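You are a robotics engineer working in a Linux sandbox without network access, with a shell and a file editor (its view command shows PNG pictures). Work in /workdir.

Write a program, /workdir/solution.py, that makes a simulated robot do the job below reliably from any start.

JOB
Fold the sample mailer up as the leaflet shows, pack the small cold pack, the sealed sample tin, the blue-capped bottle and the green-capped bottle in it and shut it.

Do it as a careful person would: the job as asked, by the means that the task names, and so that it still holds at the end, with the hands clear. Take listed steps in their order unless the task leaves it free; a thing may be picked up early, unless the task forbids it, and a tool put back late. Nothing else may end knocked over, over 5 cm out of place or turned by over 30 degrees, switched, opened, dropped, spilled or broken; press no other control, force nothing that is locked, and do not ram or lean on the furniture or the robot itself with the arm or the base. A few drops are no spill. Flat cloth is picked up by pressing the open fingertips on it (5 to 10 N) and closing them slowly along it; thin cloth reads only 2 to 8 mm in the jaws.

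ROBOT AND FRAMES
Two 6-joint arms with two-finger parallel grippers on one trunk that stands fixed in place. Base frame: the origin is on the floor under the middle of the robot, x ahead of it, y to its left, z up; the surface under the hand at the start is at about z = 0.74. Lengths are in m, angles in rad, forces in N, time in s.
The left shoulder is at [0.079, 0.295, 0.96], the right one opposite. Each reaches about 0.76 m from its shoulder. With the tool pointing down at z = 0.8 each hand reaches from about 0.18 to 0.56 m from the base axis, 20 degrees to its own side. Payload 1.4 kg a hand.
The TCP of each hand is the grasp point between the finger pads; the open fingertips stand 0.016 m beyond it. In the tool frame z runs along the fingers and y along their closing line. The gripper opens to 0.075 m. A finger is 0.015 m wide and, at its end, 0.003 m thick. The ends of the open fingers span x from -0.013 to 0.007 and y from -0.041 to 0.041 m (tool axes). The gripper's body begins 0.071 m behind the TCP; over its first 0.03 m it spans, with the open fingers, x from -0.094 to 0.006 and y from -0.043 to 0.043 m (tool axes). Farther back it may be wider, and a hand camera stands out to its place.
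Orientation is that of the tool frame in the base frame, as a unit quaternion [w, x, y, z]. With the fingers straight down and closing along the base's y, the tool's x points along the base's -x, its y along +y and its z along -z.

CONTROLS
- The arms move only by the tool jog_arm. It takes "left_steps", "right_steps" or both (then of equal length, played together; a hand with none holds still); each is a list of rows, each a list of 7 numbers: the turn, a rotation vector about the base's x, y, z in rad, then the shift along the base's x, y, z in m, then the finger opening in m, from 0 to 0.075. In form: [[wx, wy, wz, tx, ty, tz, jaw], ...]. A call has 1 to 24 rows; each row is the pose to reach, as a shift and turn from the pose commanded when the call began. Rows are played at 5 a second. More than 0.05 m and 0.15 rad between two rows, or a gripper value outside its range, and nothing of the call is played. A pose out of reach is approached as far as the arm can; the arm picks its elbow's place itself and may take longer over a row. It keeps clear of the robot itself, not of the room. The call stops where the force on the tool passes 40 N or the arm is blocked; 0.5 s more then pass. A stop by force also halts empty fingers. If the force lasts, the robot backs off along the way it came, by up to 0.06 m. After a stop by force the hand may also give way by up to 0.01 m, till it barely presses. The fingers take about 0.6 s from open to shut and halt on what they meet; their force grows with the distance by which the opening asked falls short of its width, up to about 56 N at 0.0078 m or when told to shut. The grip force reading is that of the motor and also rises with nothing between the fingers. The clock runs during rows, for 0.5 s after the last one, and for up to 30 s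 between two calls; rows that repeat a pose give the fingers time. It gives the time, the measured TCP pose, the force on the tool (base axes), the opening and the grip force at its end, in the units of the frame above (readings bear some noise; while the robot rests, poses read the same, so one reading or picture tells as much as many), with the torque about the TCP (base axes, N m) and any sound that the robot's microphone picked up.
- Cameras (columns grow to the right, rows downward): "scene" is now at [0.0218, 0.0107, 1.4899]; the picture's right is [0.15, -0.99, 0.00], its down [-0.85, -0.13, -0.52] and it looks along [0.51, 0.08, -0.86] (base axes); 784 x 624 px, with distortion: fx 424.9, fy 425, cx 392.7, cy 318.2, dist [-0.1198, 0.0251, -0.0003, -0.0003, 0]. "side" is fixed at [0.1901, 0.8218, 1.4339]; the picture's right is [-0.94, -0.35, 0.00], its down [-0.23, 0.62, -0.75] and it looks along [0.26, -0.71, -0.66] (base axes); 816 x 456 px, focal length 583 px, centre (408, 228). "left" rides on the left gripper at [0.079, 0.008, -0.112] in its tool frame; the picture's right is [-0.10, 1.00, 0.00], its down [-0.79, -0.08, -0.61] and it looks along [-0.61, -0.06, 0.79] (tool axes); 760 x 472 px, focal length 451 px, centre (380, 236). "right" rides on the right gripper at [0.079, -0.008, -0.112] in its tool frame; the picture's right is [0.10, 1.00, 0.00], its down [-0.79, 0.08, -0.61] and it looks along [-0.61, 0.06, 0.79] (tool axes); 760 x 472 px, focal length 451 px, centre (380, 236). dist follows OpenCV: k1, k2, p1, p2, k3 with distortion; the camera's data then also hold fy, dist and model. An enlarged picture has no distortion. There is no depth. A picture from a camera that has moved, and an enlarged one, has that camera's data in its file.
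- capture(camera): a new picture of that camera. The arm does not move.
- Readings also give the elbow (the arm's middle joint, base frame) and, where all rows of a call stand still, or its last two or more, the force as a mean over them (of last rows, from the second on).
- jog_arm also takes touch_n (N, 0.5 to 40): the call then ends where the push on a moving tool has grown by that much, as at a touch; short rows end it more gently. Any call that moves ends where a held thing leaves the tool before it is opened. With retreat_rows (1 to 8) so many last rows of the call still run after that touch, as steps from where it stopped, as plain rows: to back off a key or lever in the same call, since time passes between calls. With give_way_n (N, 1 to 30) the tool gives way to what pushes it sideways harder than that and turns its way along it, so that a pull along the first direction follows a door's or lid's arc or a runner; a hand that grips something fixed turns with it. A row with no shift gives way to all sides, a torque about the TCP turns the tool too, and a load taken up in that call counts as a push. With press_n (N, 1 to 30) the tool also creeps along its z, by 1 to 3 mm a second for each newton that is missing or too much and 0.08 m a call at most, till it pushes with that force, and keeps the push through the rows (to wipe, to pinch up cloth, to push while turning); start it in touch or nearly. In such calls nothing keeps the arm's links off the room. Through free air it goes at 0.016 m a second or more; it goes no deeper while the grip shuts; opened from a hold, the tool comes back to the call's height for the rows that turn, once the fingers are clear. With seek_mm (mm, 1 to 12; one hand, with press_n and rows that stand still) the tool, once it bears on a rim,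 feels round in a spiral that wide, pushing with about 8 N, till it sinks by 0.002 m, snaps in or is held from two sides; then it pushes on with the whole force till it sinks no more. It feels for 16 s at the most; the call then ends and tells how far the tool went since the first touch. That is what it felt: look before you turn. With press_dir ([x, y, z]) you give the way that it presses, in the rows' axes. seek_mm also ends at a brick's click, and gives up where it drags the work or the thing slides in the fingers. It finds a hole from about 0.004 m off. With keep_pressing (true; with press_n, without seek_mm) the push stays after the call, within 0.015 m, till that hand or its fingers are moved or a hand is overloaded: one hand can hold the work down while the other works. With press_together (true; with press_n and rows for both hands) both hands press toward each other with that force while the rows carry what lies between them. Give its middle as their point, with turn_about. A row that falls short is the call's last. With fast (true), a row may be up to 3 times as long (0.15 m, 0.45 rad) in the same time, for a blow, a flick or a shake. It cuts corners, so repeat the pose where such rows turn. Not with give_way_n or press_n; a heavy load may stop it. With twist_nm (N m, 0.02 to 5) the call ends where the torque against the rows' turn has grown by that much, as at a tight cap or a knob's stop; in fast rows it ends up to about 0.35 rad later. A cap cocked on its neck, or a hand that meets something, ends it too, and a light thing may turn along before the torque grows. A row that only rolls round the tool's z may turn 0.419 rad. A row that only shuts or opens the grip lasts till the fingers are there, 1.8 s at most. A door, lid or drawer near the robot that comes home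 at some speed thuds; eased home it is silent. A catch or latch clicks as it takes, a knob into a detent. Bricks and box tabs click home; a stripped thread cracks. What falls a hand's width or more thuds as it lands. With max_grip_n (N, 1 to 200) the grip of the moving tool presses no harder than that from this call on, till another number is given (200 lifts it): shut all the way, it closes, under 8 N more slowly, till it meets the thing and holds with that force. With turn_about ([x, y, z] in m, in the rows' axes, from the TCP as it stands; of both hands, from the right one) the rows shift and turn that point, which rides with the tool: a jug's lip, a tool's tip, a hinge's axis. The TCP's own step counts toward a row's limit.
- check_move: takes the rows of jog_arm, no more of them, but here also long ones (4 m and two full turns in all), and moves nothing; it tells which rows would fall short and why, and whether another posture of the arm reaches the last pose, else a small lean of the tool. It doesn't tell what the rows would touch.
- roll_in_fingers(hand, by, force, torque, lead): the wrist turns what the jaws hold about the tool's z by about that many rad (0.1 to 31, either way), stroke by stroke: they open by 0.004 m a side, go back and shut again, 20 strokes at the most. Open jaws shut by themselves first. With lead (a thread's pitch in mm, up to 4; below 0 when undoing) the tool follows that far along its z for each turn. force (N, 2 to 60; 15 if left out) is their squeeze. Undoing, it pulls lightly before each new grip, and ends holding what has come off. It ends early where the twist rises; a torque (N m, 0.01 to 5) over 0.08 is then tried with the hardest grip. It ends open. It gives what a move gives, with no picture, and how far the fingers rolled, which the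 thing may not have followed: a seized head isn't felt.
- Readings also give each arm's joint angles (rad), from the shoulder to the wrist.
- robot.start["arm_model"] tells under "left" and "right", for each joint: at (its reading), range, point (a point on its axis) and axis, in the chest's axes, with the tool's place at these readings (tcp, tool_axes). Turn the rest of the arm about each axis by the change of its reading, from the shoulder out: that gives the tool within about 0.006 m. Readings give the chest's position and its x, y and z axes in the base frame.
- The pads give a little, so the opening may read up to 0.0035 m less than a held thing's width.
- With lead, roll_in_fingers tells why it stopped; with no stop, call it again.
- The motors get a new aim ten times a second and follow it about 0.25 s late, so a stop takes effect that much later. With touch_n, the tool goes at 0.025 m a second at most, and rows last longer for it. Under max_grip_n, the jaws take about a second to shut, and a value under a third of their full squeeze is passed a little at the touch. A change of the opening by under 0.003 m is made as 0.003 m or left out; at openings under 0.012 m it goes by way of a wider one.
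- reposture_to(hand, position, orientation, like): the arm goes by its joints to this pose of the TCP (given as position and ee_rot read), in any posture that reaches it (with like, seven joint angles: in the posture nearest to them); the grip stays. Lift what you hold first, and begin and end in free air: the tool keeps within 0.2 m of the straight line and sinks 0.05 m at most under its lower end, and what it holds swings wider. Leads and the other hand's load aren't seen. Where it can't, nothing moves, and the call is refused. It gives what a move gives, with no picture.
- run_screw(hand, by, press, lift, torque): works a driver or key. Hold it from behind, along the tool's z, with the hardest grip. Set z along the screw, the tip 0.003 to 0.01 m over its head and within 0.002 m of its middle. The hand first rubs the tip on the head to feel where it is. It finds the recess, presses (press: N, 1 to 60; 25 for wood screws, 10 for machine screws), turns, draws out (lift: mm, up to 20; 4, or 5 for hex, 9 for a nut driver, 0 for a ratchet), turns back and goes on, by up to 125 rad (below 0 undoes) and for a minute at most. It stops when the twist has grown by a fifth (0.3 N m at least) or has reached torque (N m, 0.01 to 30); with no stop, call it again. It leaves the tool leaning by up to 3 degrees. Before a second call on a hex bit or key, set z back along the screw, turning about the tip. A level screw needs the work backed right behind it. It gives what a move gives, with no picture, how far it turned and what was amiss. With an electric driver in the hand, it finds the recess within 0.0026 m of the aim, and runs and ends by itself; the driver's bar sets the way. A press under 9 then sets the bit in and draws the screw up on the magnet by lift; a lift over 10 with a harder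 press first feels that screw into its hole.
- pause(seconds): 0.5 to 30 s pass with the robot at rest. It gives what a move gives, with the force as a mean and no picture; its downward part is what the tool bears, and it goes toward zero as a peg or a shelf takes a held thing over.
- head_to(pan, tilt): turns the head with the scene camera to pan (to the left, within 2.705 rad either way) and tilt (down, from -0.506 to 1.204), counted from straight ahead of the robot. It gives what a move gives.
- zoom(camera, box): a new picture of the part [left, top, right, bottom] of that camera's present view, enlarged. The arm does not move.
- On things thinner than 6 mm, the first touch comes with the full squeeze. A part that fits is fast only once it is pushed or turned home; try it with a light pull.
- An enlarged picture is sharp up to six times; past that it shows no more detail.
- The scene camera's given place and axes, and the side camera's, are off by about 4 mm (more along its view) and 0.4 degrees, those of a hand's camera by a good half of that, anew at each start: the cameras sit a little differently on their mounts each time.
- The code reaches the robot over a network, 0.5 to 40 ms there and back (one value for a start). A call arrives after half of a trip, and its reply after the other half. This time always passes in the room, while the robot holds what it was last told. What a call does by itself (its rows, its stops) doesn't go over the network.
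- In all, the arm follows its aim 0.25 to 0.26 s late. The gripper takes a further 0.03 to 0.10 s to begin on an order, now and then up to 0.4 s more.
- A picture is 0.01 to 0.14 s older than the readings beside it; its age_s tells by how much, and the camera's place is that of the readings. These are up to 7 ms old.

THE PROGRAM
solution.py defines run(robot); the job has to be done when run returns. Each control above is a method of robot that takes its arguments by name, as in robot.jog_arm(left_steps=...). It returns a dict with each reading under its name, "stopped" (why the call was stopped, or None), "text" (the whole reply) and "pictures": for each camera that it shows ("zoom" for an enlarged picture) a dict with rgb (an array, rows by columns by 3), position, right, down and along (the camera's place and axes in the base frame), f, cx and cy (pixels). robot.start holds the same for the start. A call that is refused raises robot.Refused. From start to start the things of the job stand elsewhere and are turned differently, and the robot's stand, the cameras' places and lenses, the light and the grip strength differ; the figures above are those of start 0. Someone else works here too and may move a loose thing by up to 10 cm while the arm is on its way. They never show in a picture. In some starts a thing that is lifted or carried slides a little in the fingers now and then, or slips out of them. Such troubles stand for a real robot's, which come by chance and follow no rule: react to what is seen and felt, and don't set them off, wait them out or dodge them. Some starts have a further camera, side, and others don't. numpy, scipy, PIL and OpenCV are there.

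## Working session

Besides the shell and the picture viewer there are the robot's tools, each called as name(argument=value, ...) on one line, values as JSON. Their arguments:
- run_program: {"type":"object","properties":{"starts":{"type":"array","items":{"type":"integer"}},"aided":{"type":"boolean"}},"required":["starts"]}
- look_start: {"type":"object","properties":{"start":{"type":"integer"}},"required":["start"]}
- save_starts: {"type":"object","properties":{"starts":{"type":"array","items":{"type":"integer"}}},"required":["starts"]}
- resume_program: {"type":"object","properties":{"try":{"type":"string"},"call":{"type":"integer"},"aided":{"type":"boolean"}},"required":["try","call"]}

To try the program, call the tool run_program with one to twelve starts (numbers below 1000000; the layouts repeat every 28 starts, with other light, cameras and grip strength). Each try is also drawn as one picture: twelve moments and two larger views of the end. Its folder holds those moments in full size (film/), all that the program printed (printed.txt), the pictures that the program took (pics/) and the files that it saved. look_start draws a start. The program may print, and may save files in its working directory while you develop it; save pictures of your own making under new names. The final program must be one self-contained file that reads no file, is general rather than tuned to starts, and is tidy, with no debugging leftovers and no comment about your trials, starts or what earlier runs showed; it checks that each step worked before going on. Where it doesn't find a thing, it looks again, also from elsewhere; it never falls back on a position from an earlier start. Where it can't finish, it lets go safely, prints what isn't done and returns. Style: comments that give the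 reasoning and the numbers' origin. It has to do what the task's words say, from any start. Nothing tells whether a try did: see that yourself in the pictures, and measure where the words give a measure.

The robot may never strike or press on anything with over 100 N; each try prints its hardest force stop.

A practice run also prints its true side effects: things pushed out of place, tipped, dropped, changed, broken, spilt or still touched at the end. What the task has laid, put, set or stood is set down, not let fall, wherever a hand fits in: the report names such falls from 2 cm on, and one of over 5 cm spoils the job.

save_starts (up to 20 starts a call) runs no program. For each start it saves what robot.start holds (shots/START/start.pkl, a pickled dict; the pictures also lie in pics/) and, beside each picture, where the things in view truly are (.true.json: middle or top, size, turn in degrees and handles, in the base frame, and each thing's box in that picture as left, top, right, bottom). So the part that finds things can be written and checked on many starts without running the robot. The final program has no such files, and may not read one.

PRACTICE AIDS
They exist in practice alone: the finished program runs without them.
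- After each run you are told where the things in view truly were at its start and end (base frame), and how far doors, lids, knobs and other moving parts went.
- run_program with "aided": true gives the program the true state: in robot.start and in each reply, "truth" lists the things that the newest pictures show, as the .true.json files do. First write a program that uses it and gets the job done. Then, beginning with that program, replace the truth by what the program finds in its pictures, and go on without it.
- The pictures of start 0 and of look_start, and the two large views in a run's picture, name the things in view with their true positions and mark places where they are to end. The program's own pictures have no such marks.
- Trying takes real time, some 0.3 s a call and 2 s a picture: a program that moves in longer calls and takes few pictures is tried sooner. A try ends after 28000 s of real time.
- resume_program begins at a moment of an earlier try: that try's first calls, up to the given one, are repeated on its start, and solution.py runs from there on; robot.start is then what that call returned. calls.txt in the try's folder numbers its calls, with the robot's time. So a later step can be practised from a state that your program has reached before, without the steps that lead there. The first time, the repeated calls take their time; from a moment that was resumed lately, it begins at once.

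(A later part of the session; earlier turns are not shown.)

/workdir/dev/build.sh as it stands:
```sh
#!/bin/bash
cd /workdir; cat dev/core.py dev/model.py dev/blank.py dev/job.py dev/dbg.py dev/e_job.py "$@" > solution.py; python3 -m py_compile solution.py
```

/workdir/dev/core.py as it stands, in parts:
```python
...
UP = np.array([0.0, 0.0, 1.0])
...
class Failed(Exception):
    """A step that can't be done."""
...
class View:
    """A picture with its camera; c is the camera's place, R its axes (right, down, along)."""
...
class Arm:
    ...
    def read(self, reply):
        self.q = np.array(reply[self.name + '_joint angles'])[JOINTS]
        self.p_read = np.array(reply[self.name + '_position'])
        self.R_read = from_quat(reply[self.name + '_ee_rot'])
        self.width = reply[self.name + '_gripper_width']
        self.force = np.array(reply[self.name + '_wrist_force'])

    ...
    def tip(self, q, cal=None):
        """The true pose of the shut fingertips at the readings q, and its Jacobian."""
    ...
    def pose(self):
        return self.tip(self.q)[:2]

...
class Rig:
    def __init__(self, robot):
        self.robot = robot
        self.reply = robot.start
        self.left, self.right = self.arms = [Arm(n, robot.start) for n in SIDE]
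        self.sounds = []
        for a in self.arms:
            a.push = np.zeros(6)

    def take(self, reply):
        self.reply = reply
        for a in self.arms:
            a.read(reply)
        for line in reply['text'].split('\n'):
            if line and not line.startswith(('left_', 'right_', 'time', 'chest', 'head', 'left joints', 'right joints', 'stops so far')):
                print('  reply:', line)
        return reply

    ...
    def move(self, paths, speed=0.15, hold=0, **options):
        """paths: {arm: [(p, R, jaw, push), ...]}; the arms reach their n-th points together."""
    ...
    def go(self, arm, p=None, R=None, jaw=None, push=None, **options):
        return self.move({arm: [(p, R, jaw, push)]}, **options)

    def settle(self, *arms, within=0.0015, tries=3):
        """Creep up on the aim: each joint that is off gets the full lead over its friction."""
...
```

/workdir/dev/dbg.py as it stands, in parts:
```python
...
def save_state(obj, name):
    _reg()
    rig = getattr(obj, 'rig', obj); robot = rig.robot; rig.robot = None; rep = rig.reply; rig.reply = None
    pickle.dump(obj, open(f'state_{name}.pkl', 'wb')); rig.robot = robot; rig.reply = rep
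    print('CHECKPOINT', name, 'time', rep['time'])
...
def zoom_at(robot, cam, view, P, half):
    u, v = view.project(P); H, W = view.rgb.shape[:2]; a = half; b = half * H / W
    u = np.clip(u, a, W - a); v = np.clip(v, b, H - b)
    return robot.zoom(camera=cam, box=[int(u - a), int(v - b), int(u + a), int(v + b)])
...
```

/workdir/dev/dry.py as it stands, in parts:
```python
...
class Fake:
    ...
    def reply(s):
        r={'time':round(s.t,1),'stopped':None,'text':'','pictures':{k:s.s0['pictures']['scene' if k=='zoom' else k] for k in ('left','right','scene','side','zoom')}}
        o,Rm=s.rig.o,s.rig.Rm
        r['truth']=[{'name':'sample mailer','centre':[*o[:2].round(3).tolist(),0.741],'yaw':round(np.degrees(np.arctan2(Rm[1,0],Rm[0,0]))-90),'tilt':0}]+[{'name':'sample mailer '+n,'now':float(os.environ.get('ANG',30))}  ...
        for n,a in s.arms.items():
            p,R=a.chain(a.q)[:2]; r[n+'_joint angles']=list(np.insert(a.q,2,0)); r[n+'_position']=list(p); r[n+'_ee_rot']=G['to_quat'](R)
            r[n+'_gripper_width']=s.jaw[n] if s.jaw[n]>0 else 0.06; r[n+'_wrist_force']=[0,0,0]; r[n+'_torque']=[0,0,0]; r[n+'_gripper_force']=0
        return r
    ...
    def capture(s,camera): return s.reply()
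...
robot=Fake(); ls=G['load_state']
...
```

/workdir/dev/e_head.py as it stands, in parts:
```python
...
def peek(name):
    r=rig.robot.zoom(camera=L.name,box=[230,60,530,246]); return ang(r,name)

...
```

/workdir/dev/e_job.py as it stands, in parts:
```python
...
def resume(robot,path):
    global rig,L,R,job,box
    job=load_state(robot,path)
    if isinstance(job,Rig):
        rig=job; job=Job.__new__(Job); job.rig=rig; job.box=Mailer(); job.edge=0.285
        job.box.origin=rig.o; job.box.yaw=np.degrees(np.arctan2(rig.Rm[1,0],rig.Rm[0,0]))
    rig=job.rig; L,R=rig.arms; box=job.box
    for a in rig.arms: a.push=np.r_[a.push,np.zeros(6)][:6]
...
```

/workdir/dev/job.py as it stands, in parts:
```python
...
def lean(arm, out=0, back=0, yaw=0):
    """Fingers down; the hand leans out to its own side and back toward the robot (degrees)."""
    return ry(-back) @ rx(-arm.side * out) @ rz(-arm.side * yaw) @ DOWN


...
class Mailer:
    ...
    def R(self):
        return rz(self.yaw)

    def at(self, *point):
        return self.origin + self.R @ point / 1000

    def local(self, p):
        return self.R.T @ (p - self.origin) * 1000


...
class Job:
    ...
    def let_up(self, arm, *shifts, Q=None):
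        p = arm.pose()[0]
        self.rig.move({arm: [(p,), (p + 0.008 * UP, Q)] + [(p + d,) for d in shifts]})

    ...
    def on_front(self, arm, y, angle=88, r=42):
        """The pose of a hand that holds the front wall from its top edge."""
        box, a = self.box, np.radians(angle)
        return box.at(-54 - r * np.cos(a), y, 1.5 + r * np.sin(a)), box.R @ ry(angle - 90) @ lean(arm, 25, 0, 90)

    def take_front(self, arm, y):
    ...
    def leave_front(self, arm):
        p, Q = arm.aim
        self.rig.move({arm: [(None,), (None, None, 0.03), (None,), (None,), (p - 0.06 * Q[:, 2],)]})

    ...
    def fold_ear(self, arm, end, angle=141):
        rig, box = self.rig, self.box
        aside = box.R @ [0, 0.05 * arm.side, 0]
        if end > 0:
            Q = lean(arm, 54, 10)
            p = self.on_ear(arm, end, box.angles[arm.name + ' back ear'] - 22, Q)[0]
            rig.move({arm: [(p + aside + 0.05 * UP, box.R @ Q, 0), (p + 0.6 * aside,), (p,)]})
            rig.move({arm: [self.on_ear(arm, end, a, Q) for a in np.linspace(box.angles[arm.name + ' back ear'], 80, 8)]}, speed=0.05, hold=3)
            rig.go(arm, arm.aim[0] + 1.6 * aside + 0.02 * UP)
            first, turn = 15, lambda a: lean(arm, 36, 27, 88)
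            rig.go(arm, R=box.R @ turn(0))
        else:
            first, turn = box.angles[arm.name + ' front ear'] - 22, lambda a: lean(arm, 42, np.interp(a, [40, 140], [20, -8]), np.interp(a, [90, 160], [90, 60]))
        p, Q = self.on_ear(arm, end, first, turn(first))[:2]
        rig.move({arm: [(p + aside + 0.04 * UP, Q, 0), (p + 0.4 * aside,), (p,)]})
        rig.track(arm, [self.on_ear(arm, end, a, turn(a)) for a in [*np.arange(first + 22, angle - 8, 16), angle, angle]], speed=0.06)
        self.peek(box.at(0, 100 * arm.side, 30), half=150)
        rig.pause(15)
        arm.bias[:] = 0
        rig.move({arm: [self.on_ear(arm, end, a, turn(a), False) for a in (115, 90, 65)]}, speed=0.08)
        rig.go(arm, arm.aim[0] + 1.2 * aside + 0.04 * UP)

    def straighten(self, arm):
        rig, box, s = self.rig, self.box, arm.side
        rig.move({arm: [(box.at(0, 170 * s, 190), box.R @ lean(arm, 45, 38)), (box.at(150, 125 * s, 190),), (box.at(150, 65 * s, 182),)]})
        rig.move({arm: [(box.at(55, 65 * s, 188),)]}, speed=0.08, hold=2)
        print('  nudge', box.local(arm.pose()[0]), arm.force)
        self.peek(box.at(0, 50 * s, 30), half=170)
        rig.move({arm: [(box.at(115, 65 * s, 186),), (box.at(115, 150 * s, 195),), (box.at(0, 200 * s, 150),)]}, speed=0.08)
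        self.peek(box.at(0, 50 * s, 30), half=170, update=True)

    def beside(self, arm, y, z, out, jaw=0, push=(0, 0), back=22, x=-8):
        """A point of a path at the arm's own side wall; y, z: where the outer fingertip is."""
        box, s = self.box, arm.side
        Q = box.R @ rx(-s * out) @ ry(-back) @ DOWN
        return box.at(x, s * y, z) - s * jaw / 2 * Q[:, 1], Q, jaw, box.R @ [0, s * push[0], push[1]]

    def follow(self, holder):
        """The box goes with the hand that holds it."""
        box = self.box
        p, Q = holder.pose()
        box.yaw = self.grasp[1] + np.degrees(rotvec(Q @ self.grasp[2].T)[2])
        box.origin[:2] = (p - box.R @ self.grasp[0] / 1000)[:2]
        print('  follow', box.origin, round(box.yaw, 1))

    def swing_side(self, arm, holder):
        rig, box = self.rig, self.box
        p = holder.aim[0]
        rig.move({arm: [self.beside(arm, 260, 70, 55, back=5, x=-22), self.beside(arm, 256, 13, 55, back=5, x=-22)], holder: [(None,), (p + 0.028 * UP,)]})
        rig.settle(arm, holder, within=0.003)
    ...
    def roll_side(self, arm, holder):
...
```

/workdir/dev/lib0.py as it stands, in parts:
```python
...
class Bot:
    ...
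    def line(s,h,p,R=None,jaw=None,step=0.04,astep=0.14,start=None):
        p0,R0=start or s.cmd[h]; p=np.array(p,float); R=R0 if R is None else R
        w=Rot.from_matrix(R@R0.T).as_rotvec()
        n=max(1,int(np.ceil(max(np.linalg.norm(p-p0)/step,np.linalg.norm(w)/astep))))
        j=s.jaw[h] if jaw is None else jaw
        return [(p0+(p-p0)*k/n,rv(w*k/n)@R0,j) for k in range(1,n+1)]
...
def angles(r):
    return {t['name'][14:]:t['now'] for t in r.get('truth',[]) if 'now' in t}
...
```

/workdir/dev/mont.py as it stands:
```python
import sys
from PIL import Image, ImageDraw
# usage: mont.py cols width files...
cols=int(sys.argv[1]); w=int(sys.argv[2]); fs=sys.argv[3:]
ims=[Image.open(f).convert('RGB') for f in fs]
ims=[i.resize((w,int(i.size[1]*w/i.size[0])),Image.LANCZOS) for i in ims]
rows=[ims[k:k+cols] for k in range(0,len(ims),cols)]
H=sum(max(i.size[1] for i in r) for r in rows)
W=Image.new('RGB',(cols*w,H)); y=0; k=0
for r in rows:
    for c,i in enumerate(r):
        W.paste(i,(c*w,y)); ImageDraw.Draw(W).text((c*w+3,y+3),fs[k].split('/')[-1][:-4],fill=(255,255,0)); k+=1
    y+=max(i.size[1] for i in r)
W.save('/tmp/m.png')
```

View /tmp/m.png

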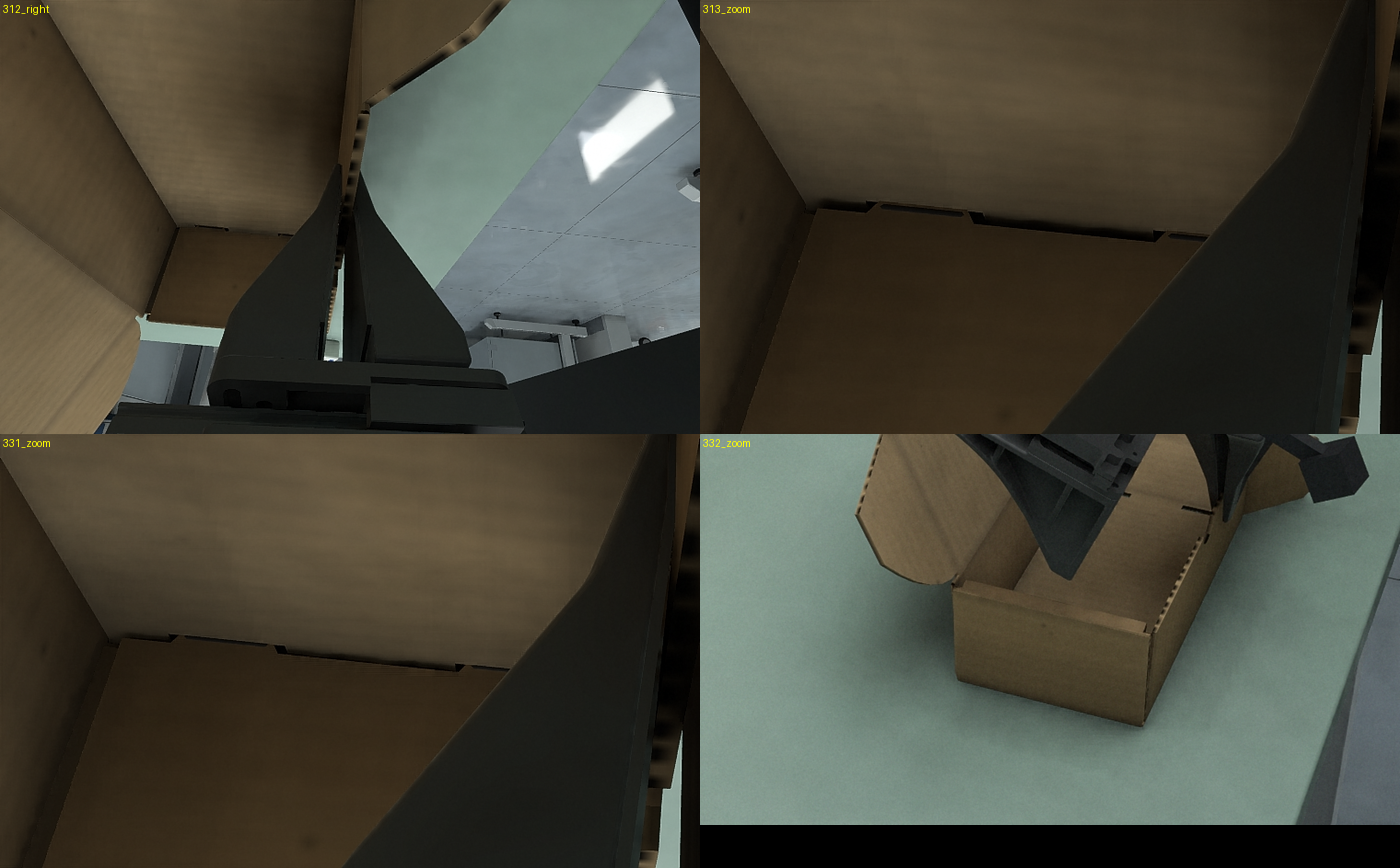

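```bash
cd /workdir && cat > dev/x.py <<'EOF'
@guard
def run(robot):
    resume(robot,'/workdir/runs/058_start0/state_seated.pkl')
    job.follow(R)
    v=View(robot.capture(camera='right')['pictures']['right'])
    Q=job.beside(L,98,70,15)[1]
    rig.go(L,box.at(-3,98,100),Q,0,hold=7,max_grip_n=200)
    rig.go(L,box.at(-3,98,76)); rig.settle(L)
    rig.go(L,box.at(-3,98,69),speed=0.012)
    for N in (4,8,14,22):
        rig.go(L,push=-N*UP,hold=2); print(N,tip(L),L.force)
        job.peek(box.at(0,100,50),half=110)
    zoom_at(robot,'right',v,box.at(0,95,15),110)
    job.let_up(L,0.05*UP)
    job.peek(box.at(0,100,50),half=110,update=True)
    zoom_at(robot,'right',v,box.at(0,95,15),110)
    save_state(job,'pressed')
EOF
dev/build.sh dev/x.py && python3 dev/dry.py | grep "miss [lr]\|Error\|dry\|DRY\|FAIL"
```

```text
dry time 15 calls 11
```

resume_program(try="runs/058_start0", call=284, aided=true)

```text
start 0: the program ran to its end; ended at 517 s after 16 calls; force stops 0; side effects: ml box front is still touched; picture: runs/059_start0/film.png
truly, at the start (base frame, m): sample mailer middle [0.434, 0.024, 0.741], turned -102.0 degrees; small cold pack middle [0.553, -0.292, 0.749], turned -42.0 degrees; sample mailer inside top [0.438, 0.023, 0.743], turned -102.0 degrees; sealed sample tin middle [0.346, -0.294, 0.751], turned 144.0 degrees; blue-capped bottle middle [0.389, 0.423, 0.753], turned -12.0 degrees; green-capped bottle middle [0.626, 0.329, 0.753], turned -111.0 degrees; sample mailer right front ear middle [0.324, -0.079, 0.741], turned to -0.0 degrees (shut 90.0, open 0.0); sample mailer left front ear middle [0.377, 0.163, 0.741], turned to -0.0 degrees (shut 90.0, open 0.0); sample mailer right outer wall middle [0.405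, -0.109, 0.741], turned to -0.0 degrees (shut 90.0, open 0.0); sample mailer right wall top middle [0.397, -0.144, 0.741], turned to 0.0 degrees (shut 90.0, open 0.0); sample mailer right inner wall middle [0.39, -0.179, 0.741], turned to 0.0 degrees (shut 90.0, open 0.0); sample mailer front wall middle [0.35, 0.042, 0.741], turned to 0.0 degrees (shut 90.0, open 0.0); sample mailer left wall top middle [0.47, 0.192, 0.741], turned to 0.0 degrees (shut 90.0, open 0.0); sample mailer left outer wall middle [0.463, 0.157, 0.741], turned to -0.0 degrees (shut 90.0, open 0.0); sample mailer left inner wall middle [0.478, 0.226, 0.741], turned to 0.0 degrees (shut 90.0, open 0.0); sample mailer right back ear middle [0.49, -0.115, 0.741], turned to 0.0 degrees (shut 90.0, open 0.0)
truly, at the end (base frame, m): sample mailer middle [0.43, -0.005, 0.742], turned -90.0 degrees; sample mailer inside top [0.434, -0.005, 0.743], turned -90.0 degrees; sealed sample tin middle [0.346, -0.294, 0.751], turned 144.0 degrees; blue-capped bottle middle [0.389, 0.423, 0.753], turned -12.0 degrees; green-capped bottle middle [0.626, 0.329, 0.753], turned -111.0 degrees; sample mailer front wall middle [0.375, -0.005, 0.774], turned to 88.0 degrees (shut 90.0, open 0.0); sample mailer left wall top middle [0.431, 0.095, 0.807], turned to 87.7 degrees (shut 90.0, open 0.0); sample mailer right front ear middle [0.358, -0.122, 0.772], turned to -42.5 degrees (shut 90.0, open 0.0); sample mailer left lid wing middle [0.507, 0.11, 0.855], turned to 0.3 degrees (shut 90.0, open 0.0); sample mailer left inner wall middle [0.431, 0.092, 0.775], turned to 92.6 degrees (shut 90.0, open 0.0); sample mailer left outer wall middle [0.431, 0.099, 0.774], turned to 89.6 degrees (shut 90.0, open 0.0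); sample mailer left front ear middle [0.4, 0.095, 0.773], turned to 89.5 degrees (shut 90.0, open 0.0); sample mailer left back ear middle [0.462, 0.095, 0.773], turned to 89.5 degrees (shut 90.0, open 0.0); sample mailer right outer wall middle [0.429, -0.141, 0.742], turned to 0.5 degrees (shut 90.0, open 0.0); sample mailer back wall middle [0.485, -0.005, 0.774], turned to 88.0 degrees (shut 90.0, open 0.0); sample mailer lid middle [0.507, -0.006, 0.855], turned to -20.6 degrees (shut 90.0, open 0.0)
truly, parts that move: sample mailer right front ear turns from 90 (shut) to 0 (open) degrees: -0 at the start, -42.5 to -0 on the way, -42.5 at the end; sample mailer left front ear turns from 90 (shut) to 0 (open) degrees: -0 at the start, -0 to 90 on the way, 89.5 at the end; sample mailer right outer wall turns from 90 (shut) to 0 (open) degrees: -0 at the start, -0 to 0.5 on the way, 0.5 at the end; sample mailer right wall top turns from 90 (shut) to 0 (open) degrees: 0 at the start, 0 to 0.1 on the way, 0 at the end; sample mailer right inner wall turns from 90 (shut) to 0 (open) degrees: 0 at the start, 0 to 0 on the way, 0 at the end; sample mailer front wall turns from 90 (shut) to 0 (open) degrees: 0 at the start, 0 to 88 on the way, 88 at the end; sample mailer left wall top turns from 90 (shut) to 0 (open) degrees: 0 at the start, 0 to 87.7 on the way, 87.7 at the end; sample mailer left outer wall turns from 90 (shut) to 0 (open) degrees: -0 at the start, -0 to 90.4 on the way, 89.6 at the end
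  follow [ 0.4286 -0.0038  0.74  ] -0.2
  reply: heard: click, click
4 [-5.1 98.8 68.4] [-1.1  0.2  6.8]
   truth  [0.43, -0.005, 0.741] y0.0 t0 BW=88 FW=88 LBE=90 LFE=90 LIW=98 LOW=90 LWT=81 lid=-21 RFE=-42
8 [-5.2 99.3 69. ] [-0.2  0.2 10.3]
   truth  [0.43, -0.005, 0.741] y0.0 t0 BW=88 FW=88 LBE=90 LFE=90 LIW=98 LOW=90 LWT=81 lid=-21 RFE=-42
14 [-6.3 99.9 68.3] [ 0.   0.1 17.9]
   truth  [0.43, -0.005, 0.741] y0.0 t0 BW=88 FW=88 LBE=90 LFE=90 LIW=98 LOW=90 LWT=81 lid=-21 RFE=-42
22 [-11.5 102.8  61.7] [ 0.2  0.7 22.8]
   truth  [0.43, -0.005, 0.741] y0.0 t0 BW=88 FW=88 LBE=90 LFE=90 LIW=93 LOW=90 LWT=87 lid=-21 RFE=-42
   truth  [0.43, -0.005, 0.742] y0.0 t0 BW=88 FW=88 LBE=90 LFE=90 LIW=93 LOW=90 LWT=88 lid=-21 RFE=-42
CHECKPOINT pressed time 517.0
```

```bash
cd /workdir && python3 - <<'EOF'
s=open('dev/job.py').read()
a=s.index("        arm.bias[:] = 0\n        for jaw in (0.02, 0.013, 0):")
s=s[:a]+'''        arm.bias[:] = 0
        rig.move({arm: [self.beside(arm, 106, 14, 0, 0.02), self.beside(arm, 104, 14, 0, 0.013)]})
        self.seat_side(arm, holder)

    def seat_side(self, arm, holder):
        rig, box, s = self.rig, self.box, arm.side
        rig.clicks = 0
        for k in range(3):
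            if k:
                rig.move({arm: [self.beside(arm, 115, 95, 0, 0.032), self.beside(arm, 115, 14, 0, 0.032)]})
                rig.settle(arm, within=0.003)
            for grip in (12, 12):
                rig.go(arm, *self.beside(arm, 99, 14, 0, 0), hold=6, max_grip_n=grip)
                print('  squeezed', box.local(arm.pose()[0]), arm.width, arm.force)
                rig.go(arm, push=-6 * UP, hold=1)
                rig.go(arm, None, None, 0.026, hold=3)
                self.peek(box.at(0, 100 * s, 50), half=130)
            rig.go(arm, *self.beside(arm, 112, 95, 0, 0.026))
            self.follow(holder)
            rig.go(arm, *self.beside(arm, 97, 95, 5, x=-3), hold=7, max_grip_n=200)
            rig.go(arm, *self.beside(arm, 97, 76, 5, x=-3))
            rig.settle(arm)
            rig.go(arm, *self.beside(arm, 97, 69, 5, x=-3), speed=0.012)
            rig.go(arm, push=-12 * UP, hold=2)
            print('  ridge', box.local(arm.pose()[0]), arm.force, rig.clicks)
            self.let_up(arm, 0.05 * UP)
            self.peek(box.at(0, 100 * s, 50), half=130, update=True)
            if rig.clicks >= 2:
                return
        raise Failed('the tabs of a side wall did not click home')
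'''
open('dev/job.py','w').write(s)
s=open('dev/core.py').read()
s=s.replace("        self.sounds = []\n","        self.clicks = 0\n")
s=s.replace("""            a.read(reply)
        for line""","""            a.read(reply)
        self.clicks = getattr(self, 'clicks', 0) + sum(line.count('click') for line in reply['text'].split('\\n') if line.startswith('heard'))
        for line""")
open('dev/core.py','w').write(s)
EOF
cat > dev/x.py <<'EOF'
@guard
def run(robot):
    resume(robot,'/workdir/runs/059_start0/state_pressed.pkl')
    job.follow(R)
    job.leave_front(R)
    rig.move({R:[(box.at(-60,-200,150),box.R@lean(R,35,10,30))],L:[(box.at(-54,90,140),job.on_front(L,50)[1])]})
    job.take_front(L,50)
    rig.go(L,push=-12*UP)
    job.peek(box.at(0,-100,50),half=160,update=True)
    box.angles['right back ear']=box.angles['right front ear']=-43
    job.fold_ear(R,1); job.fold_ear(R,-1)
    job.peek(box.at(0,-100,50),half=160,update=True)
    save_state(job,'ears2')
    job.swing_side(R,L)
    job.roll_side(R,L)
    save_state(job,'sides')
EOF
dev/build.sh dev/x.py && ANG=88 python3 dev/dry.py | grep "miss [lr]\|Error\|dry\|DRY\|FAIL"; tail -2 runs/059_start0/calls.txt
```

```text
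  DRY call 61: gap (19, 'body', 'finger') beam 72 miss 0.000 [771, 314]
  DRY call 62: gap (17, 'finger', 'finger') beam 73 miss 0.000 [771, 314]
  DRY call 63: gap (21, 'finger', 'finger') beam 76 miss 0.000 [771, 314]
FAILED the tabs of a side wall did not click home
dry time 198 calls 117
299 517.0 s zoom
300 517.0 s zoom
```

resume_program(try="runs/059_start0", call=300, aided=true)

```text
start 0: the program ran to its end; ended at 663 s after 88 calls; force stops 1, the hardest at 47 N; side effects: ml box front is still touched; ml box right inner is still touched; picture: runs/060_start0/film.png
truly, at the start (base frame, m): sample mailer middle [0.434, 0.024, 0.741], turned -102.0 degrees; small cold pack middle [0.553, -0.292, 0.749], turned -42.0 degrees; sample mailer inside top [0.438, 0.023, 0.743], turned -102.0 degrees; sealed sample tin middle [0.346, -0.294, 0.751], turned 144.0 degrees; blue-capped bottle middle [0.389, 0.423, 0.753], turned -12.0 degrees; green-capped bottle middle [0.626, 0.329, 0.753], turned -111.0 degrees; sample mailer right front ear middle [0.324, -0.079, 0.741], turned to -0.0 degrees (shut 90.0, open 0.0); sample mailer left front ear middle [0.377, 0.163, 0.741], turned to -0.0 degrees (shut 90.0, open 0.0); sample mailer right outer wall middle [0.405, -0.109, 0.741], turned to -0.0 degrees (shut 90.0, open 0.0); sample mailer right wall top middle [0.397, -0.144, 0.741], turned to 0.0 degrees (shut 90.0, open 0.0); sample mailer right inner wall middle [0.39, -0.179, 0.741], turned to 0.0 degrees (shut 90.0, open 0.0); sample mailer front wall middle [0.35, 0.042, 0.741], turned to 0.0 degrees (shut 90.0, open 0.0); sample mailer left wall top middle [0.47, 0.192, 0.741], turned to 0.0 degrees (shut 90.0,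 open 0.0); sample mailer left outer wall middle [0.463, 0.157, 0.741], turned to -0.0 degrees (shut 90.0, open 0.0); sample mailer left inner wall middle [0.478, 0.226, 0.741], turned to 0.0 degrees (shut 90.0, open 0.0); sample mailer right back ear middle [0.49, -0.115, 0.741], turned to 0.0 degrees (shut 90.0, open 0.0)
truly, at the end (base frame, m): sample mailer middle [0.429, -0.003, 0.742], turned -90.0 degrees; small cold pack middle [0.553, -0.292, 0.749], turned -42.0 degrees; sample mailer inside top [0.433, -0.003, 0.743], turned -90.0 degrees; sealed sample tin middle [0.346, -0.294, 0.751], turned 144.0 degrees; blue-capped bottle middle [0.389, 0.423, 0.753], turned -12.0 degrees; green-capped bottle middle [0.626, 0.329, 0.753], turned -111.0 degrees; sample mailer right inner wall middle [0.429, -0.112, 0.804], turned to 66.1 degrees (shut 90.0, open 0.0); sample mailer right front ear middle [0.398, -0.1, 0.773], turned to 96.2 degrees (shut 90.0, open 0.0); sample mailer right wall top middle [0.429, -0.145, 0.796], turned to 52.8 degrees (shut 90.0, open 0.0); sample mailer front wall middle [0.374, -0.003, 0.774], turned to 89.0 degrees (shut 90.0, open 0.0); sample mailer right outer wall middle [0.429, -0.126, 0.767], turned to 52.5 degrees (shut 90.0, open 0.0); sample mailer left wall top middle [0.428, 0.098, 0.807], turned to 86.9 degrees (shut 90.0, open 0.0); sample mailer left inner wall middle [0.428, 0.094, 0.775], turned to 92.4 degrees (shut 90.0, open 0.0); sample mailer left outer wall middle [0.428, 0.101, 0.774], turned to 89.6 degrees (shut 90.0, open 0.0); sample mailer right back ear middle [0.46, -0.1, 0.773], turned to 96.6 degrees (shut 90.0, open 0.0); sample mailer right lid wing middle [0.504, -0.118, 0.855], turned to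 -0.9 degrees (shut 90.0, open 0.0)
truly, parts that move: sample mailer right front ear turns from 90 (shut) to 0 (open) degrees: -0 at the start, -42.5 to 144.6 on the way, 96.2 at the end; sample mailer left front ear turns from 90 (shut) to 0 (open) degrees: -0 at the start, -0 to -0 on the way, -0 at the end; sample mailer right outer wall turns from 90 (shut) to 0 (open) degrees: -0 at the start, -0 to 90.4 on the way, 52.5 at the end; sample mailer right wall top turns from 90 (shut) to 0 (open) degrees: 0 at the start, 0 to 99.4 on the way, 52.8 at the end; sample mailer right inner wall turns from 90 (shut) to 0 (open) degrees: 0 at the start, -0.1 to 100 on the way, 66.1 at the end; sample mailer front wall turns from 90 (shut) to 0 (open) degrees: 0 at the start, 0 to 89.4 on the way, 89 at the end; sample mailer left wall top turns from 90 (shut) to 0 (open) degrees: 0 at the start, 0 to 87.7 on the way, 86.9 at the end; sample mailer left outer wall turns from 90 (shut) to 0 (open) degrees: -0 at the start, -0 to 90.4 on the way, 89.6 at the end
3, -0.005, 0.742] y0.0 t0 BW=89 FW=88 LBE=90 LIW=92 LOW=90 LWT=87 RBE=150 RLW=-1
   truth  [0.43, -0.005, 0.742] y0.0 t0 BW=89 FW=88 LBE=90 LIW=92 LOW=90 LWT=87 RBE=89 RFE=144
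   truth  [0.43, -0.005, 0.742] y0.0 t0 FW=88 LBE=90 LIW=92 LOW=90 LWT=87 RBE=89 RFE=86
CHECKPOINT ears2 time 599.1
  follow [0.4268 0.0009 0.74  ] 0.1
  follow [0.4268 0.0009 0.74  ] 0.1
   truth  [0.428, -0.003, 0.742] y0.0 t0 FW=89 LBE=90 LIW=92 LOW=90 LWT=87 RBE=90 RFE=90 RIW=10 ROW=90 RWT=99
  follow [0.4275 0.0009 0.74  ] 0.2
  roll [ -9.9209 -96.2368  75.4906] [ -8.     -95.4578  78.657 ] 0.0702 [ 0.2 -1.   0. ]
   truth  [0.428, -0.003, 0.742] y0.0 t0 FW=89 LIW=92 LOW=90 LWT=87 RBE=89 RFE=89 RIW=2 RLW=-1 ROW=85 RWT=71
  follow [0.4279 0.0007 0.74  ] 0.2
  roll [ -9.6688 -88.1925  53.8951] [ -8.     -86.2789  56.1389] 0.0672 [-3.  -2.2  0.8]
   truth  [0.428, -0.003, 0.742] y0.0 t0 FW=89 LBE=90 LIW=92 LOW=90 LWT=87 RBE=90 RFE=90 RIW=6 ROW=90 RWT=96
  follow [0.4273 0.0011 0.74  ] 0.2
  roll [ -8.2839 -83.2951  42.6872] [ -8.     -81.8521  41.1777] 0.0543 [-2.3 -1.8  2.5]
   truth  [0.428, -0.003, 0.742] y0.0 t0 BW=89 FW=89 LBE=90 LIW=92 LOW=90 LWT=87 RBE=89 RFE=89 RIW=20 ROW=88 RWT=99
  follow [0.4273 0.0011 0.74  ] 0.2
  roll [ -7.1818 -87.1343  30.9857] [ -8.     -84.9866  27.2322] 0.044 [-2.4 -2.5  2.3]
   truth  [0.428, -0.003, 0.742] y0.0 t0 BW=89 FW=89 LBE=90 LIW=92 LOW=90 LWT=87 RBE=89 RFE=89 RIW=40 ROW=89 RWT=98
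  follow [0.4273 0.0011 0.74  ] 0.2
  roll [ -4.7737 -93.0158  21.4712] [ -8. -91.  16.] 0.0297 [-0.7 -2.8  5.1]
   truth  [0.428, -0.003, 0.741] y0.0 t0 BW=89 FW=89 LBE=90 LIW=92 LOW=90 LWT=87 RBE=90 RFE=90 RIW=57 ROW=90 RWT=99
  squeezed [  -3.4052 -100.8064   22.6224] 0.0154 [ 0.7 -0.2  3.5]
   truth  [0.429, -0.003, 0.742] y0.0 t0 BW=89 FW=89 LBE=90 LIW=92 LOW=90 LWT=87 RBE=89 RFE=89 RIW=87 ROW=89 RWT=78
  squeezed [ -6.0661 -99.278   20.3012] 0.0189 [-0.5 -1.4  1.3]
   truth  [0.429, -0.003, 0.742] y0.0 t0 BW=89 FW=89 LBE=90 LIW=92 LOW=90 LWT=87 RBE=89 RFE=89 RIW=85 ROW=89 RWT=81
  follow [0.4273 0.0013 0.74  ] 0.4
  ridge [ -4.6844 -97.6552  69.3496] [-0.1  0.5 13. ] 0
   truth  [0.429, -0.003, 0.742] y0.0 t0 FW=89 LBE=90 LIW=92 LOW=90 LWT=87 RBE=89 RFE=86 RIW=56 RLW=-1 RWT=58
  reply: stopped in row 2 (right hand): the force on the tool passed its limit at 47 N (the readings are from after the stop); the commanded pose is now the measured one
  stopped: [(array([0.54, 0.46, 1.89, 0.44, 1.72, 0.51]), array([-1.2, -0.6,  3.1]))]
FAILED the arm was stopped
```

```bash
cd /workdir && grep -n "599.1" runs/060_start0/calls.txt; grep -A12 "roll \[" runs/056_start0/printed.txt | tail -24; ls runs/060_start0/pics/*.png | tail -12; python3 dev/mont.py 3 500 $(ls runs/060_start0/pics/*.png | tail -6)
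```

```text
341:341 599.1 s jog_arm
342:342 599.1 s zoom
  roll [-10.2467  96.501   74.3325] [-8.     95.4578 78.657 ] 0.0702 [-2.1  1.3  0.4]
   truth  [0.43, -0.006, 0.742] y0.0 t0 BW=88 FW=88 LBE=88 LFE=88 LIW=3 LOW=79 LWT=73 RFE=-42
  follow [ 0.4285 -0.004   0.74  ] -0.3
  roll [-10.5919  88.6285  57.0698] [-8.     86.2789 56.1389] 0.0662 [-2.2  2.3  3.8]
   truth  [0.43, -0.006, 0.741] y-1.0 t0 BW=88 FW=88 LBE=89 LFE=88 LIW=12 LOW=81 LWT=92 RFE=-42
  follow [ 0.4285 -0.004   0.74  ] -0.3
  roll [-6.8815 80.7491 45.1057] [-8.     81.8521 41.1777] 0.054 [-1.5  2.1  3.9]
   truth  [0.43, -0.006, 0.741] y-1.0 t0 BW=88 FW=88 LBE=89 LFE=89 LIW=48 LOW=84 LWT=74 RFE=-42
  follow [ 0.4285 -0.004   0.74  ] -0.3
  roll [-7.2177 80.7674 26.5537] [-8.     84.9866 27.2322] 0.0443 [-0.4  2.8  1.4]
   truth  [0.43, -0.006, 0.741] y-1.0 t0 BW=89 FW=88 LBE=89 LFE=89 LIW=42 LOW=89 LWT=98 RFE=-42
  follow [ 0.4285 -0.004   0.74  ] -0.3
  roll [-5.5277 87.5678 20.435 ] [-8. 91. 16.] 0.0297 [-0.6 -0.8  2.9]
   truth  [0.43, -0.006, 0.741] y-1.0 t0 BW=89 FW=88 LBE=89 LFE=89 LIW=59 LOW=89 LWT=98 RFE=-42
  squeezed [-5.2365 92.6157 19.8616] 0.0224 [ 0.  -0.4  7.8]
   truth  [0.43, -0.006, 0.741] y-1.0 t0 BW=89 FW=88 LBE=90 LFE=90 LIW=77 LOW=90 LWT=87 RFE=-42
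  squeezed [-4.6279 95.6121 20.832 ] 0.0146 [ 1.8 -0.5  4.5]
   truth  [0.43, -0.006, 0.741] y-1.0 t0 BW=89 FW=88 LBE=90 LFE=90 LIW=101 LOW=90 LWT=72 RFE=-42
  squeezed [-4.4996 98.9221 20.242 ] 0.0084 [ 2.  -1.8  2. ]
   truth  [0.43, -0.006, 0.742] y0.0 t0 BW=87 FW=87 LBE=90 LFE=90 LIW=109 LOW=90 LWT=72 RFE=-42
   truth  [0.43, -0.005, 0.741] y0.0 t0 BW=87 FW=88 LBE=90 LFE=90 LIW=109 LOW=90 LWT=70 RFE=-42
CHECKPOINT rolled time 486.1
runs/060_start0/pics/372_zoom.png
runs/060_start0/pics/391_zoom.png
runs/060_start0/pics/396_zoom.png
runs/060_start0/pics/409_zoom.png
runs/060_start0/pics/416_zoom.png
runs/060_start0/pics/419_zoom.png
runs/060_start0/pics/421_zoom.png
runs/060_start0/pics/423_zoom.png
runs/060_start0/pics/425_zoom.png
runs/060_start0/pics/430_zoom.png
runs/060_start0/pics/434_zoom.png
runs/060_start0/pics/441_zoom.png
```

View /tmp/m.png

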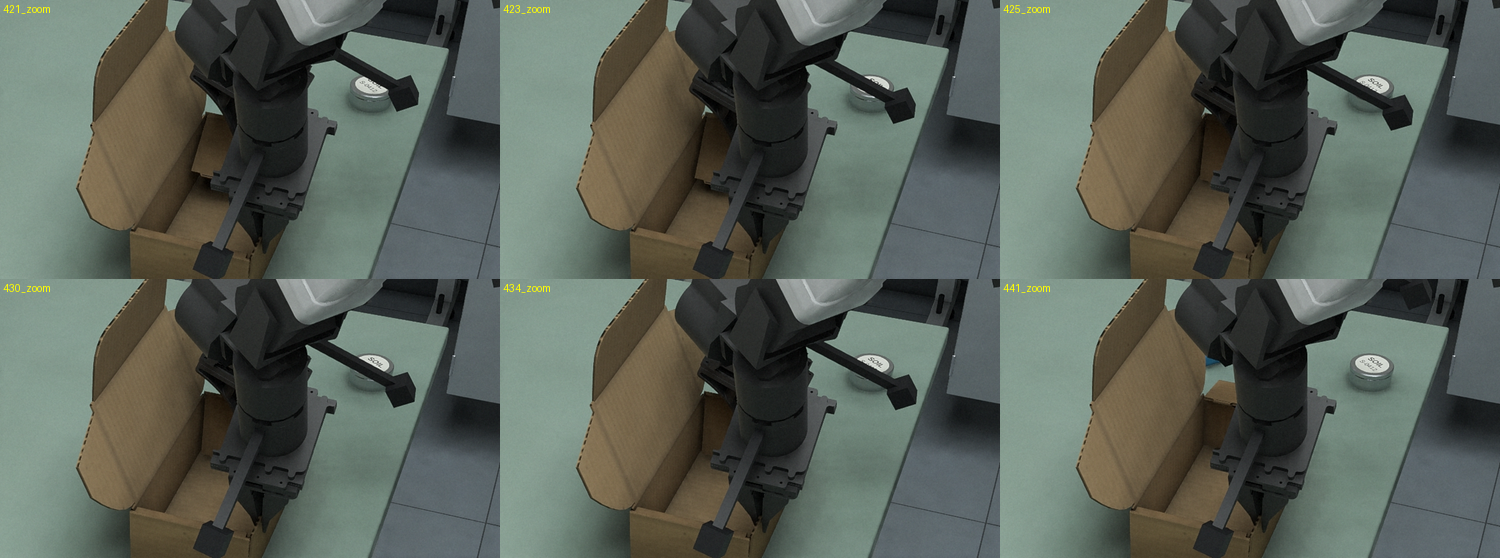

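```bash
cd /workdir && python3 - <<'EOF'
s=open('dev/job.py').read()
a=s.index("    def seat_side(self, arm, holder):")
s=s[:a]+'''    def seat_side(self, arm, holder):
        rig, box, s = self.rig, self.box, arm.side
        rig.clicks = 0
        for k in range(3):
            rig.go(arm, *self.beside(arm, 99, 14, 0, 0), hold=5, max_grip_n=200)
            print('  squeezed', box.local(arm.pose()[0]), arm.width, arm.force)
            self.peek(box.at(0, 100 * s, 50), half=130)
            if arm.width < 0.0105:
                break
            rig.move({arm: [self.beside(arm, 106, 12, 0, 0.024, (0, -6))]}, hold=2)
        for grip in (8, 4):
            rig.go(arm, push=-7 * UP, hold=3, max_grip_n=grip)
            print('  relaxed', box.local(arm.pose()[0]), arm.width, arm.force)
            self.peek(box.at(0, 100 * s, 50), half=130)
        rig.go(arm, None, None, 0.026, hold=3)
        self.peek(box.at(0, 100 * s, 50), half=130)
        rig.go(arm, *self.beside(arm, 112, 95, 0, 0.026))
        self.follow(holder)
        rig.go(arm, *self.beside(arm, 97, 95, 5, x=-3), hold=7, max_grip_n=200)
        rig.go(arm, *self.beside(arm, 97, 76, 5, x=-3))
        rig.settle(arm)
        rig.go(arm, *self.beside(arm, 97, 69, 5, x=-3), speed=0.012)
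        rig.go(arm, push=-14 * UP, hold=2)
        print('  ridge', box.local(arm.pose()[0]), arm.force, rig.clicks)
        self.let_up(arm, 0.05 * UP)
        self.peek(box.at(0, 100 * s, 50), half=130, update=True)
'''
open('dev/job.py','w').write(s)
EOF
cat > dev/x.py <<'EOF'
@guard
def run(robot):
    resume(robot,'/workdir/runs/060_start0/state_ears2.pkl')
    job.swing_side(R,L)
    save_state(job,'swung2')
    job.roll_side(R,L)
    save_state(job,'sides')
EOF
dev/build.sh dev/x.py && ANG=88 python3 dev/dry.py | grep "miss [lr]\|Error\|dry\|DRY\|FAIL"
```

```text
  DRY call 23: gap (23, 'finger', 'finger') beam 80 miss 0.000 [771, 314]
dry time 69 calls 43
```

resume_program(try="runs/060_start0", call=342, aided=true)

```text
start 0: the program ran to its end; ended at 662 s after 49 calls; force stops 0; side effects: ml box front is still touched; picture: runs/061_start0/film.png
truly, at the start (base frame, m): sample mailer middle [0.434, 0.024, 0.741], turned -102.0 degrees; small cold pack middle [0.553, -0.292, 0.749], turned -42.0 degrees; sample mailer inside top [0.438, 0.023, 0.743], turned -102.0 degrees; sealed sample tin middle [0.346, -0.294, 0.751], turned 144.0 degrees; blue-capped bottle middle [0.389, 0.423, 0.753], turned -12.0 degrees; green-capped bottle middle [0.626, 0.329, 0.753], turned -111.0 degrees; sample mailer right front ear middle [0.324, -0.079, 0.741], turned to -0.0 degrees (shut 90.0, open 0.0); sample mailer left front ear middle [0.377, 0.163, 0.741], turned to -0.0 degrees (shut 90.0, open 0.0); sample mailer right outer wall middle [0.405, -0.109, 0.741], turned to -0.0 degrees (shut 90.0, open 0.0); sample mailer right wall top middle [0.397, -0.144, 0.741], turned to 0.0 degrees (shut 90.0, open 0.0); sample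 mailer right inner wall middle [0.39, -0.179, 0.741], turned to 0.0 degrees (shut 90.0, open 0.0); sample mailer front wall middle [0.35, 0.042, 0.741], turned to 0.0 degrees (shut 90.0, open 0.0); sample mailer left wall top middle [0.47, 0.192, 0.741], turned to 0.0 degrees (shut 90.0, open 0.0); sample mailer left outer wall middle [0.463, 0.157, 0.741], turned to -0.0 degrees (shut 90.0, open 0.0); sample mailer left inner wall middle [0.478, 0.226, 0.741], turned to 0.0 degrees (shut 90.0, open 0.0); sample mailer right back ear middle [0.49, -0.115, 0.741], turned to 0.0 degrees (shut 90.0, open 0.0)
truly, at the end (base frame, m): sample mailer middle [0.429, -0.006, 0.742], turned -90.0 degrees; small cold pack middle [0.553, -0.292, 0.749], turned -42.0 degrees; sample mailer inside top [0.433, -0.006, 0.743], turned -90.0 degrees; sealed sample tin middle [0.346, -0.294, 0.751], turned 144.0 degrees; blue-capped bottle middle [0.389, 0.423, 0.753], turned -12.0 degrees; green-capped bottle middle [0.626, 0.329, 0.753], turned -111.0 degrees; sample mailer right wall top middle [0.428, -0.106, 0.807], turned to 80.4 degrees (shut 90.0, open 0.0); sample mailer front wall middle [0.374, -0.006, 0.774], turned to 88.9 degrees (shut 90.0, open 0.0); sample mailer left wall top middle [0.429, 0.094, 0.807], turned to 87.0 degrees (shut 90.0, open 0.0); sample mailer left inner wall middle [0.429, 0.09, 0.775], turned to 92.4 degrees (shut 90.0, open 0.0); sample mailer left outer wall middle [0.429, 0.097, 0.774], turned to 89.6 degrees (shut 90.0, open 0.0); sample mailer right front ear middle [0.398, -0.106, 0.773], turned to 89.5 degrees (shut 90.0, open 0.0); sample mailer right inner wall middle [0.428, -0.103, 0.776], turned to 98.9 degrees (shut 90.0, open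 0.0); sample mailer right outer wall middle [0.428, -0.11, 0.774], turned to 89.6 degrees (shut 90.0, open 0.0); sample mailer right back ear middle [0.459, -0.106, 0.773], turned to 89.5 degrees (shut 90.0, open 0.0); sample mailer right lid wing middle [0.503, -0.122, 0.855], turned to -0.9 degrees (shut 90.0, open 0.0)
truly, parts that move: sample mailer right front ear turns from 90 (shut) to 0 (open) degrees: -0 at the start, -42.5 to 144.6 on the way, 89.5 at the end; sample mailer left front ear turns from 90 (shut) to 0 (open) degrees: -0 at the start, -0 to -0 on the way, -0 at the end; sample mailer right outer wall turns from 90 (shut) to 0 (open) degrees: -0 at the start, -0 to 90.4 on the way, 89.6 at the end; sample mailer right wall top turns from 90 (shut) to 0 (open) degrees: 0 at the start, 0 to 99.5 on the way, 80.4 at the end; sample mailer right inner wall turns from 90 (shut) to 0 (open) degrees: 0 at the start, -0.1 to 110.7 on the way, 98.9 at the end; sample mailer front wall turns from 90 (shut) to 0 (open) degrees: 0 at the start, 0 to 88.9 on the way, 88.9 at the end; sample mailer left wall top turns from 90 (shut) to 0 (open) degrees: 0 at the start, 0 to 87.7 on the way, 87 at the end; sample mailer left outer wall turns from 90 (shut) to 0 (open) degrees: -0 at the start, -0 to 89.6 on the way, 89.6 at the end
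  follow [ 0.4271 -0.002   0.74  ] -0.3
  follow [ 0.4282 -0.0027  0.74  ] -0.3
   truth  [0.428, -0.006, 0.742] y0.0 t0 FW=89 LBE=90 LIW=92 LOW=90 LWT=87 RBE=90 RFE=90 RIW=10 ROW=90 RWT=99
CHECKPOINT swung2 time 631.1
  follow [ 0.4275 -0.0027  0.74  ] -0.3
  roll [-11.2129 -95.9101  74.3394] [ -8.     -95.4578  78.657 ] 0.0702 [-3.3 -0.9  0.3]
   truth  [0.428, -0.007, 0.742] y0.0 t0 FW=89 LBE=90 LIW=92 LOW=90 LWT=87 RBE=89 RFE=89 RIW=3 ROW=84 RWT=72
  follow [ 0.4275 -0.0027  0.74  ] -0.3
  roll [-10.2194 -88.0194  53.5713] [ -8.     -86.2789  56.1389] 0.0672 [-0.9 -1.8  1.8]
   truth  [0.429, -0.007, 0.742] y0.0 t0 FW=89 LBE=90 LIW=92 LOW=90 LWT=87 RBE=90 RFE=90 RIW=6 ROW=90 RWT=96
  follow [ 0.4275 -0.0027  0.74  ] -0.3
  roll [ -9.6235 -82.7138  42.1393] [ -8.     -81.8521  41.1777] 0.0543 [-4.3 -3.4  2.9]
   truth  [0.429, -0.007, 0.742] y0.0 t0 BW=89 FW=89 LBE=90 LIW=92 LOW=90 LWT=87 RBE=89 RFE=89 RIW=20 ROW=89 RWT=98
  follow [ 0.4275 -0.0027  0.74  ] -0.3
  roll [ -6.4929 -86.9218  31.5913] [ -8.     -84.9866  27.2322] 0.0437 [-4.7 -2.1  3.4]
   truth  [0.429, -0.007, 0.741] y0.0 t0 BW=89 FW=89 LBE=90 LIW=92 LOW=90 LWT=87 RBE=89 RFE=89 RIW=39 ROW=89 RWT=98
  follow [ 0.4275 -0.0027  0.74  ] -0.3
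  roll [ -3.305  -92.0062  22.927 ] [ -8. -91.  16.] 0.0302 [-0.7 -1.6  4.2]
   truth  [0.429, -0.007, 0.741] y0.0 t0 BW=89 FW=89 LBE=90 LIW=92 LOW=90 LWT=87 RBE=90 RFE=90 RIW=56 ROW=90 RWT=100
  squeezed [  -2.2154 -101.8091   24.2669] 0.0089 [ 2.1 -0.5  4.4]
   truth  [0.429, -0.006, 0.741] y0.0 t0 FW=89 LBE=90 LIW=92 LOW=90 LWT=87 RBE=90 RFE=90 RIW=111 RLW=-1 ROW=90 RWT=69
  reply: heard: click, click
  relaxed [  -3.3571 -101.8025   22.2764] 0.0092 [ 2.  -0.2  8.8]
   truth  [0.429, -0.006, 0.741] y0.0 t0 FW=89 LBE=90 LIW=92 LOW=90 LWT=87 RBE=90 RFE=90 RIW=100 RLW=-1 ROW=90 RWT=80
  relaxed [  -3.1747 -102.2076   22.3069] 0.0095 [-0.3 -1.   8.6]
   truth  [0.429, -0.006, 0.741] y0.0 t0 FW=89 LBE=90 LIW=92 LOW=90 LWT=87 RBE=90 RFE=90 RIW=100 RLW=-1 ROW=90 RWT=80
   truth  [0.429, -0.006, 0.742] y0.0 t0 BW=89 FW=89 LBE=90 LIW=92 LOW=90 LWT=87 RBE=90 RFE=90 RIW=99 ROW=90 RWT=80
  follow [ 0.4277 -0.0027  0.74  ] -0.2
  ridge [-16.1909 -94.7417  49.8792] [2.6 3.5 6.9] 2
   truth  [0.429, -0.006, 0.742] y0.0 t0 FW=89 LBE=90 LIW=92 LOW=90 LWT=87 RBE=90 RFE=90 RIW=99 ROW=90 RWT=80
CHECKPOINT sides time 661.5
```

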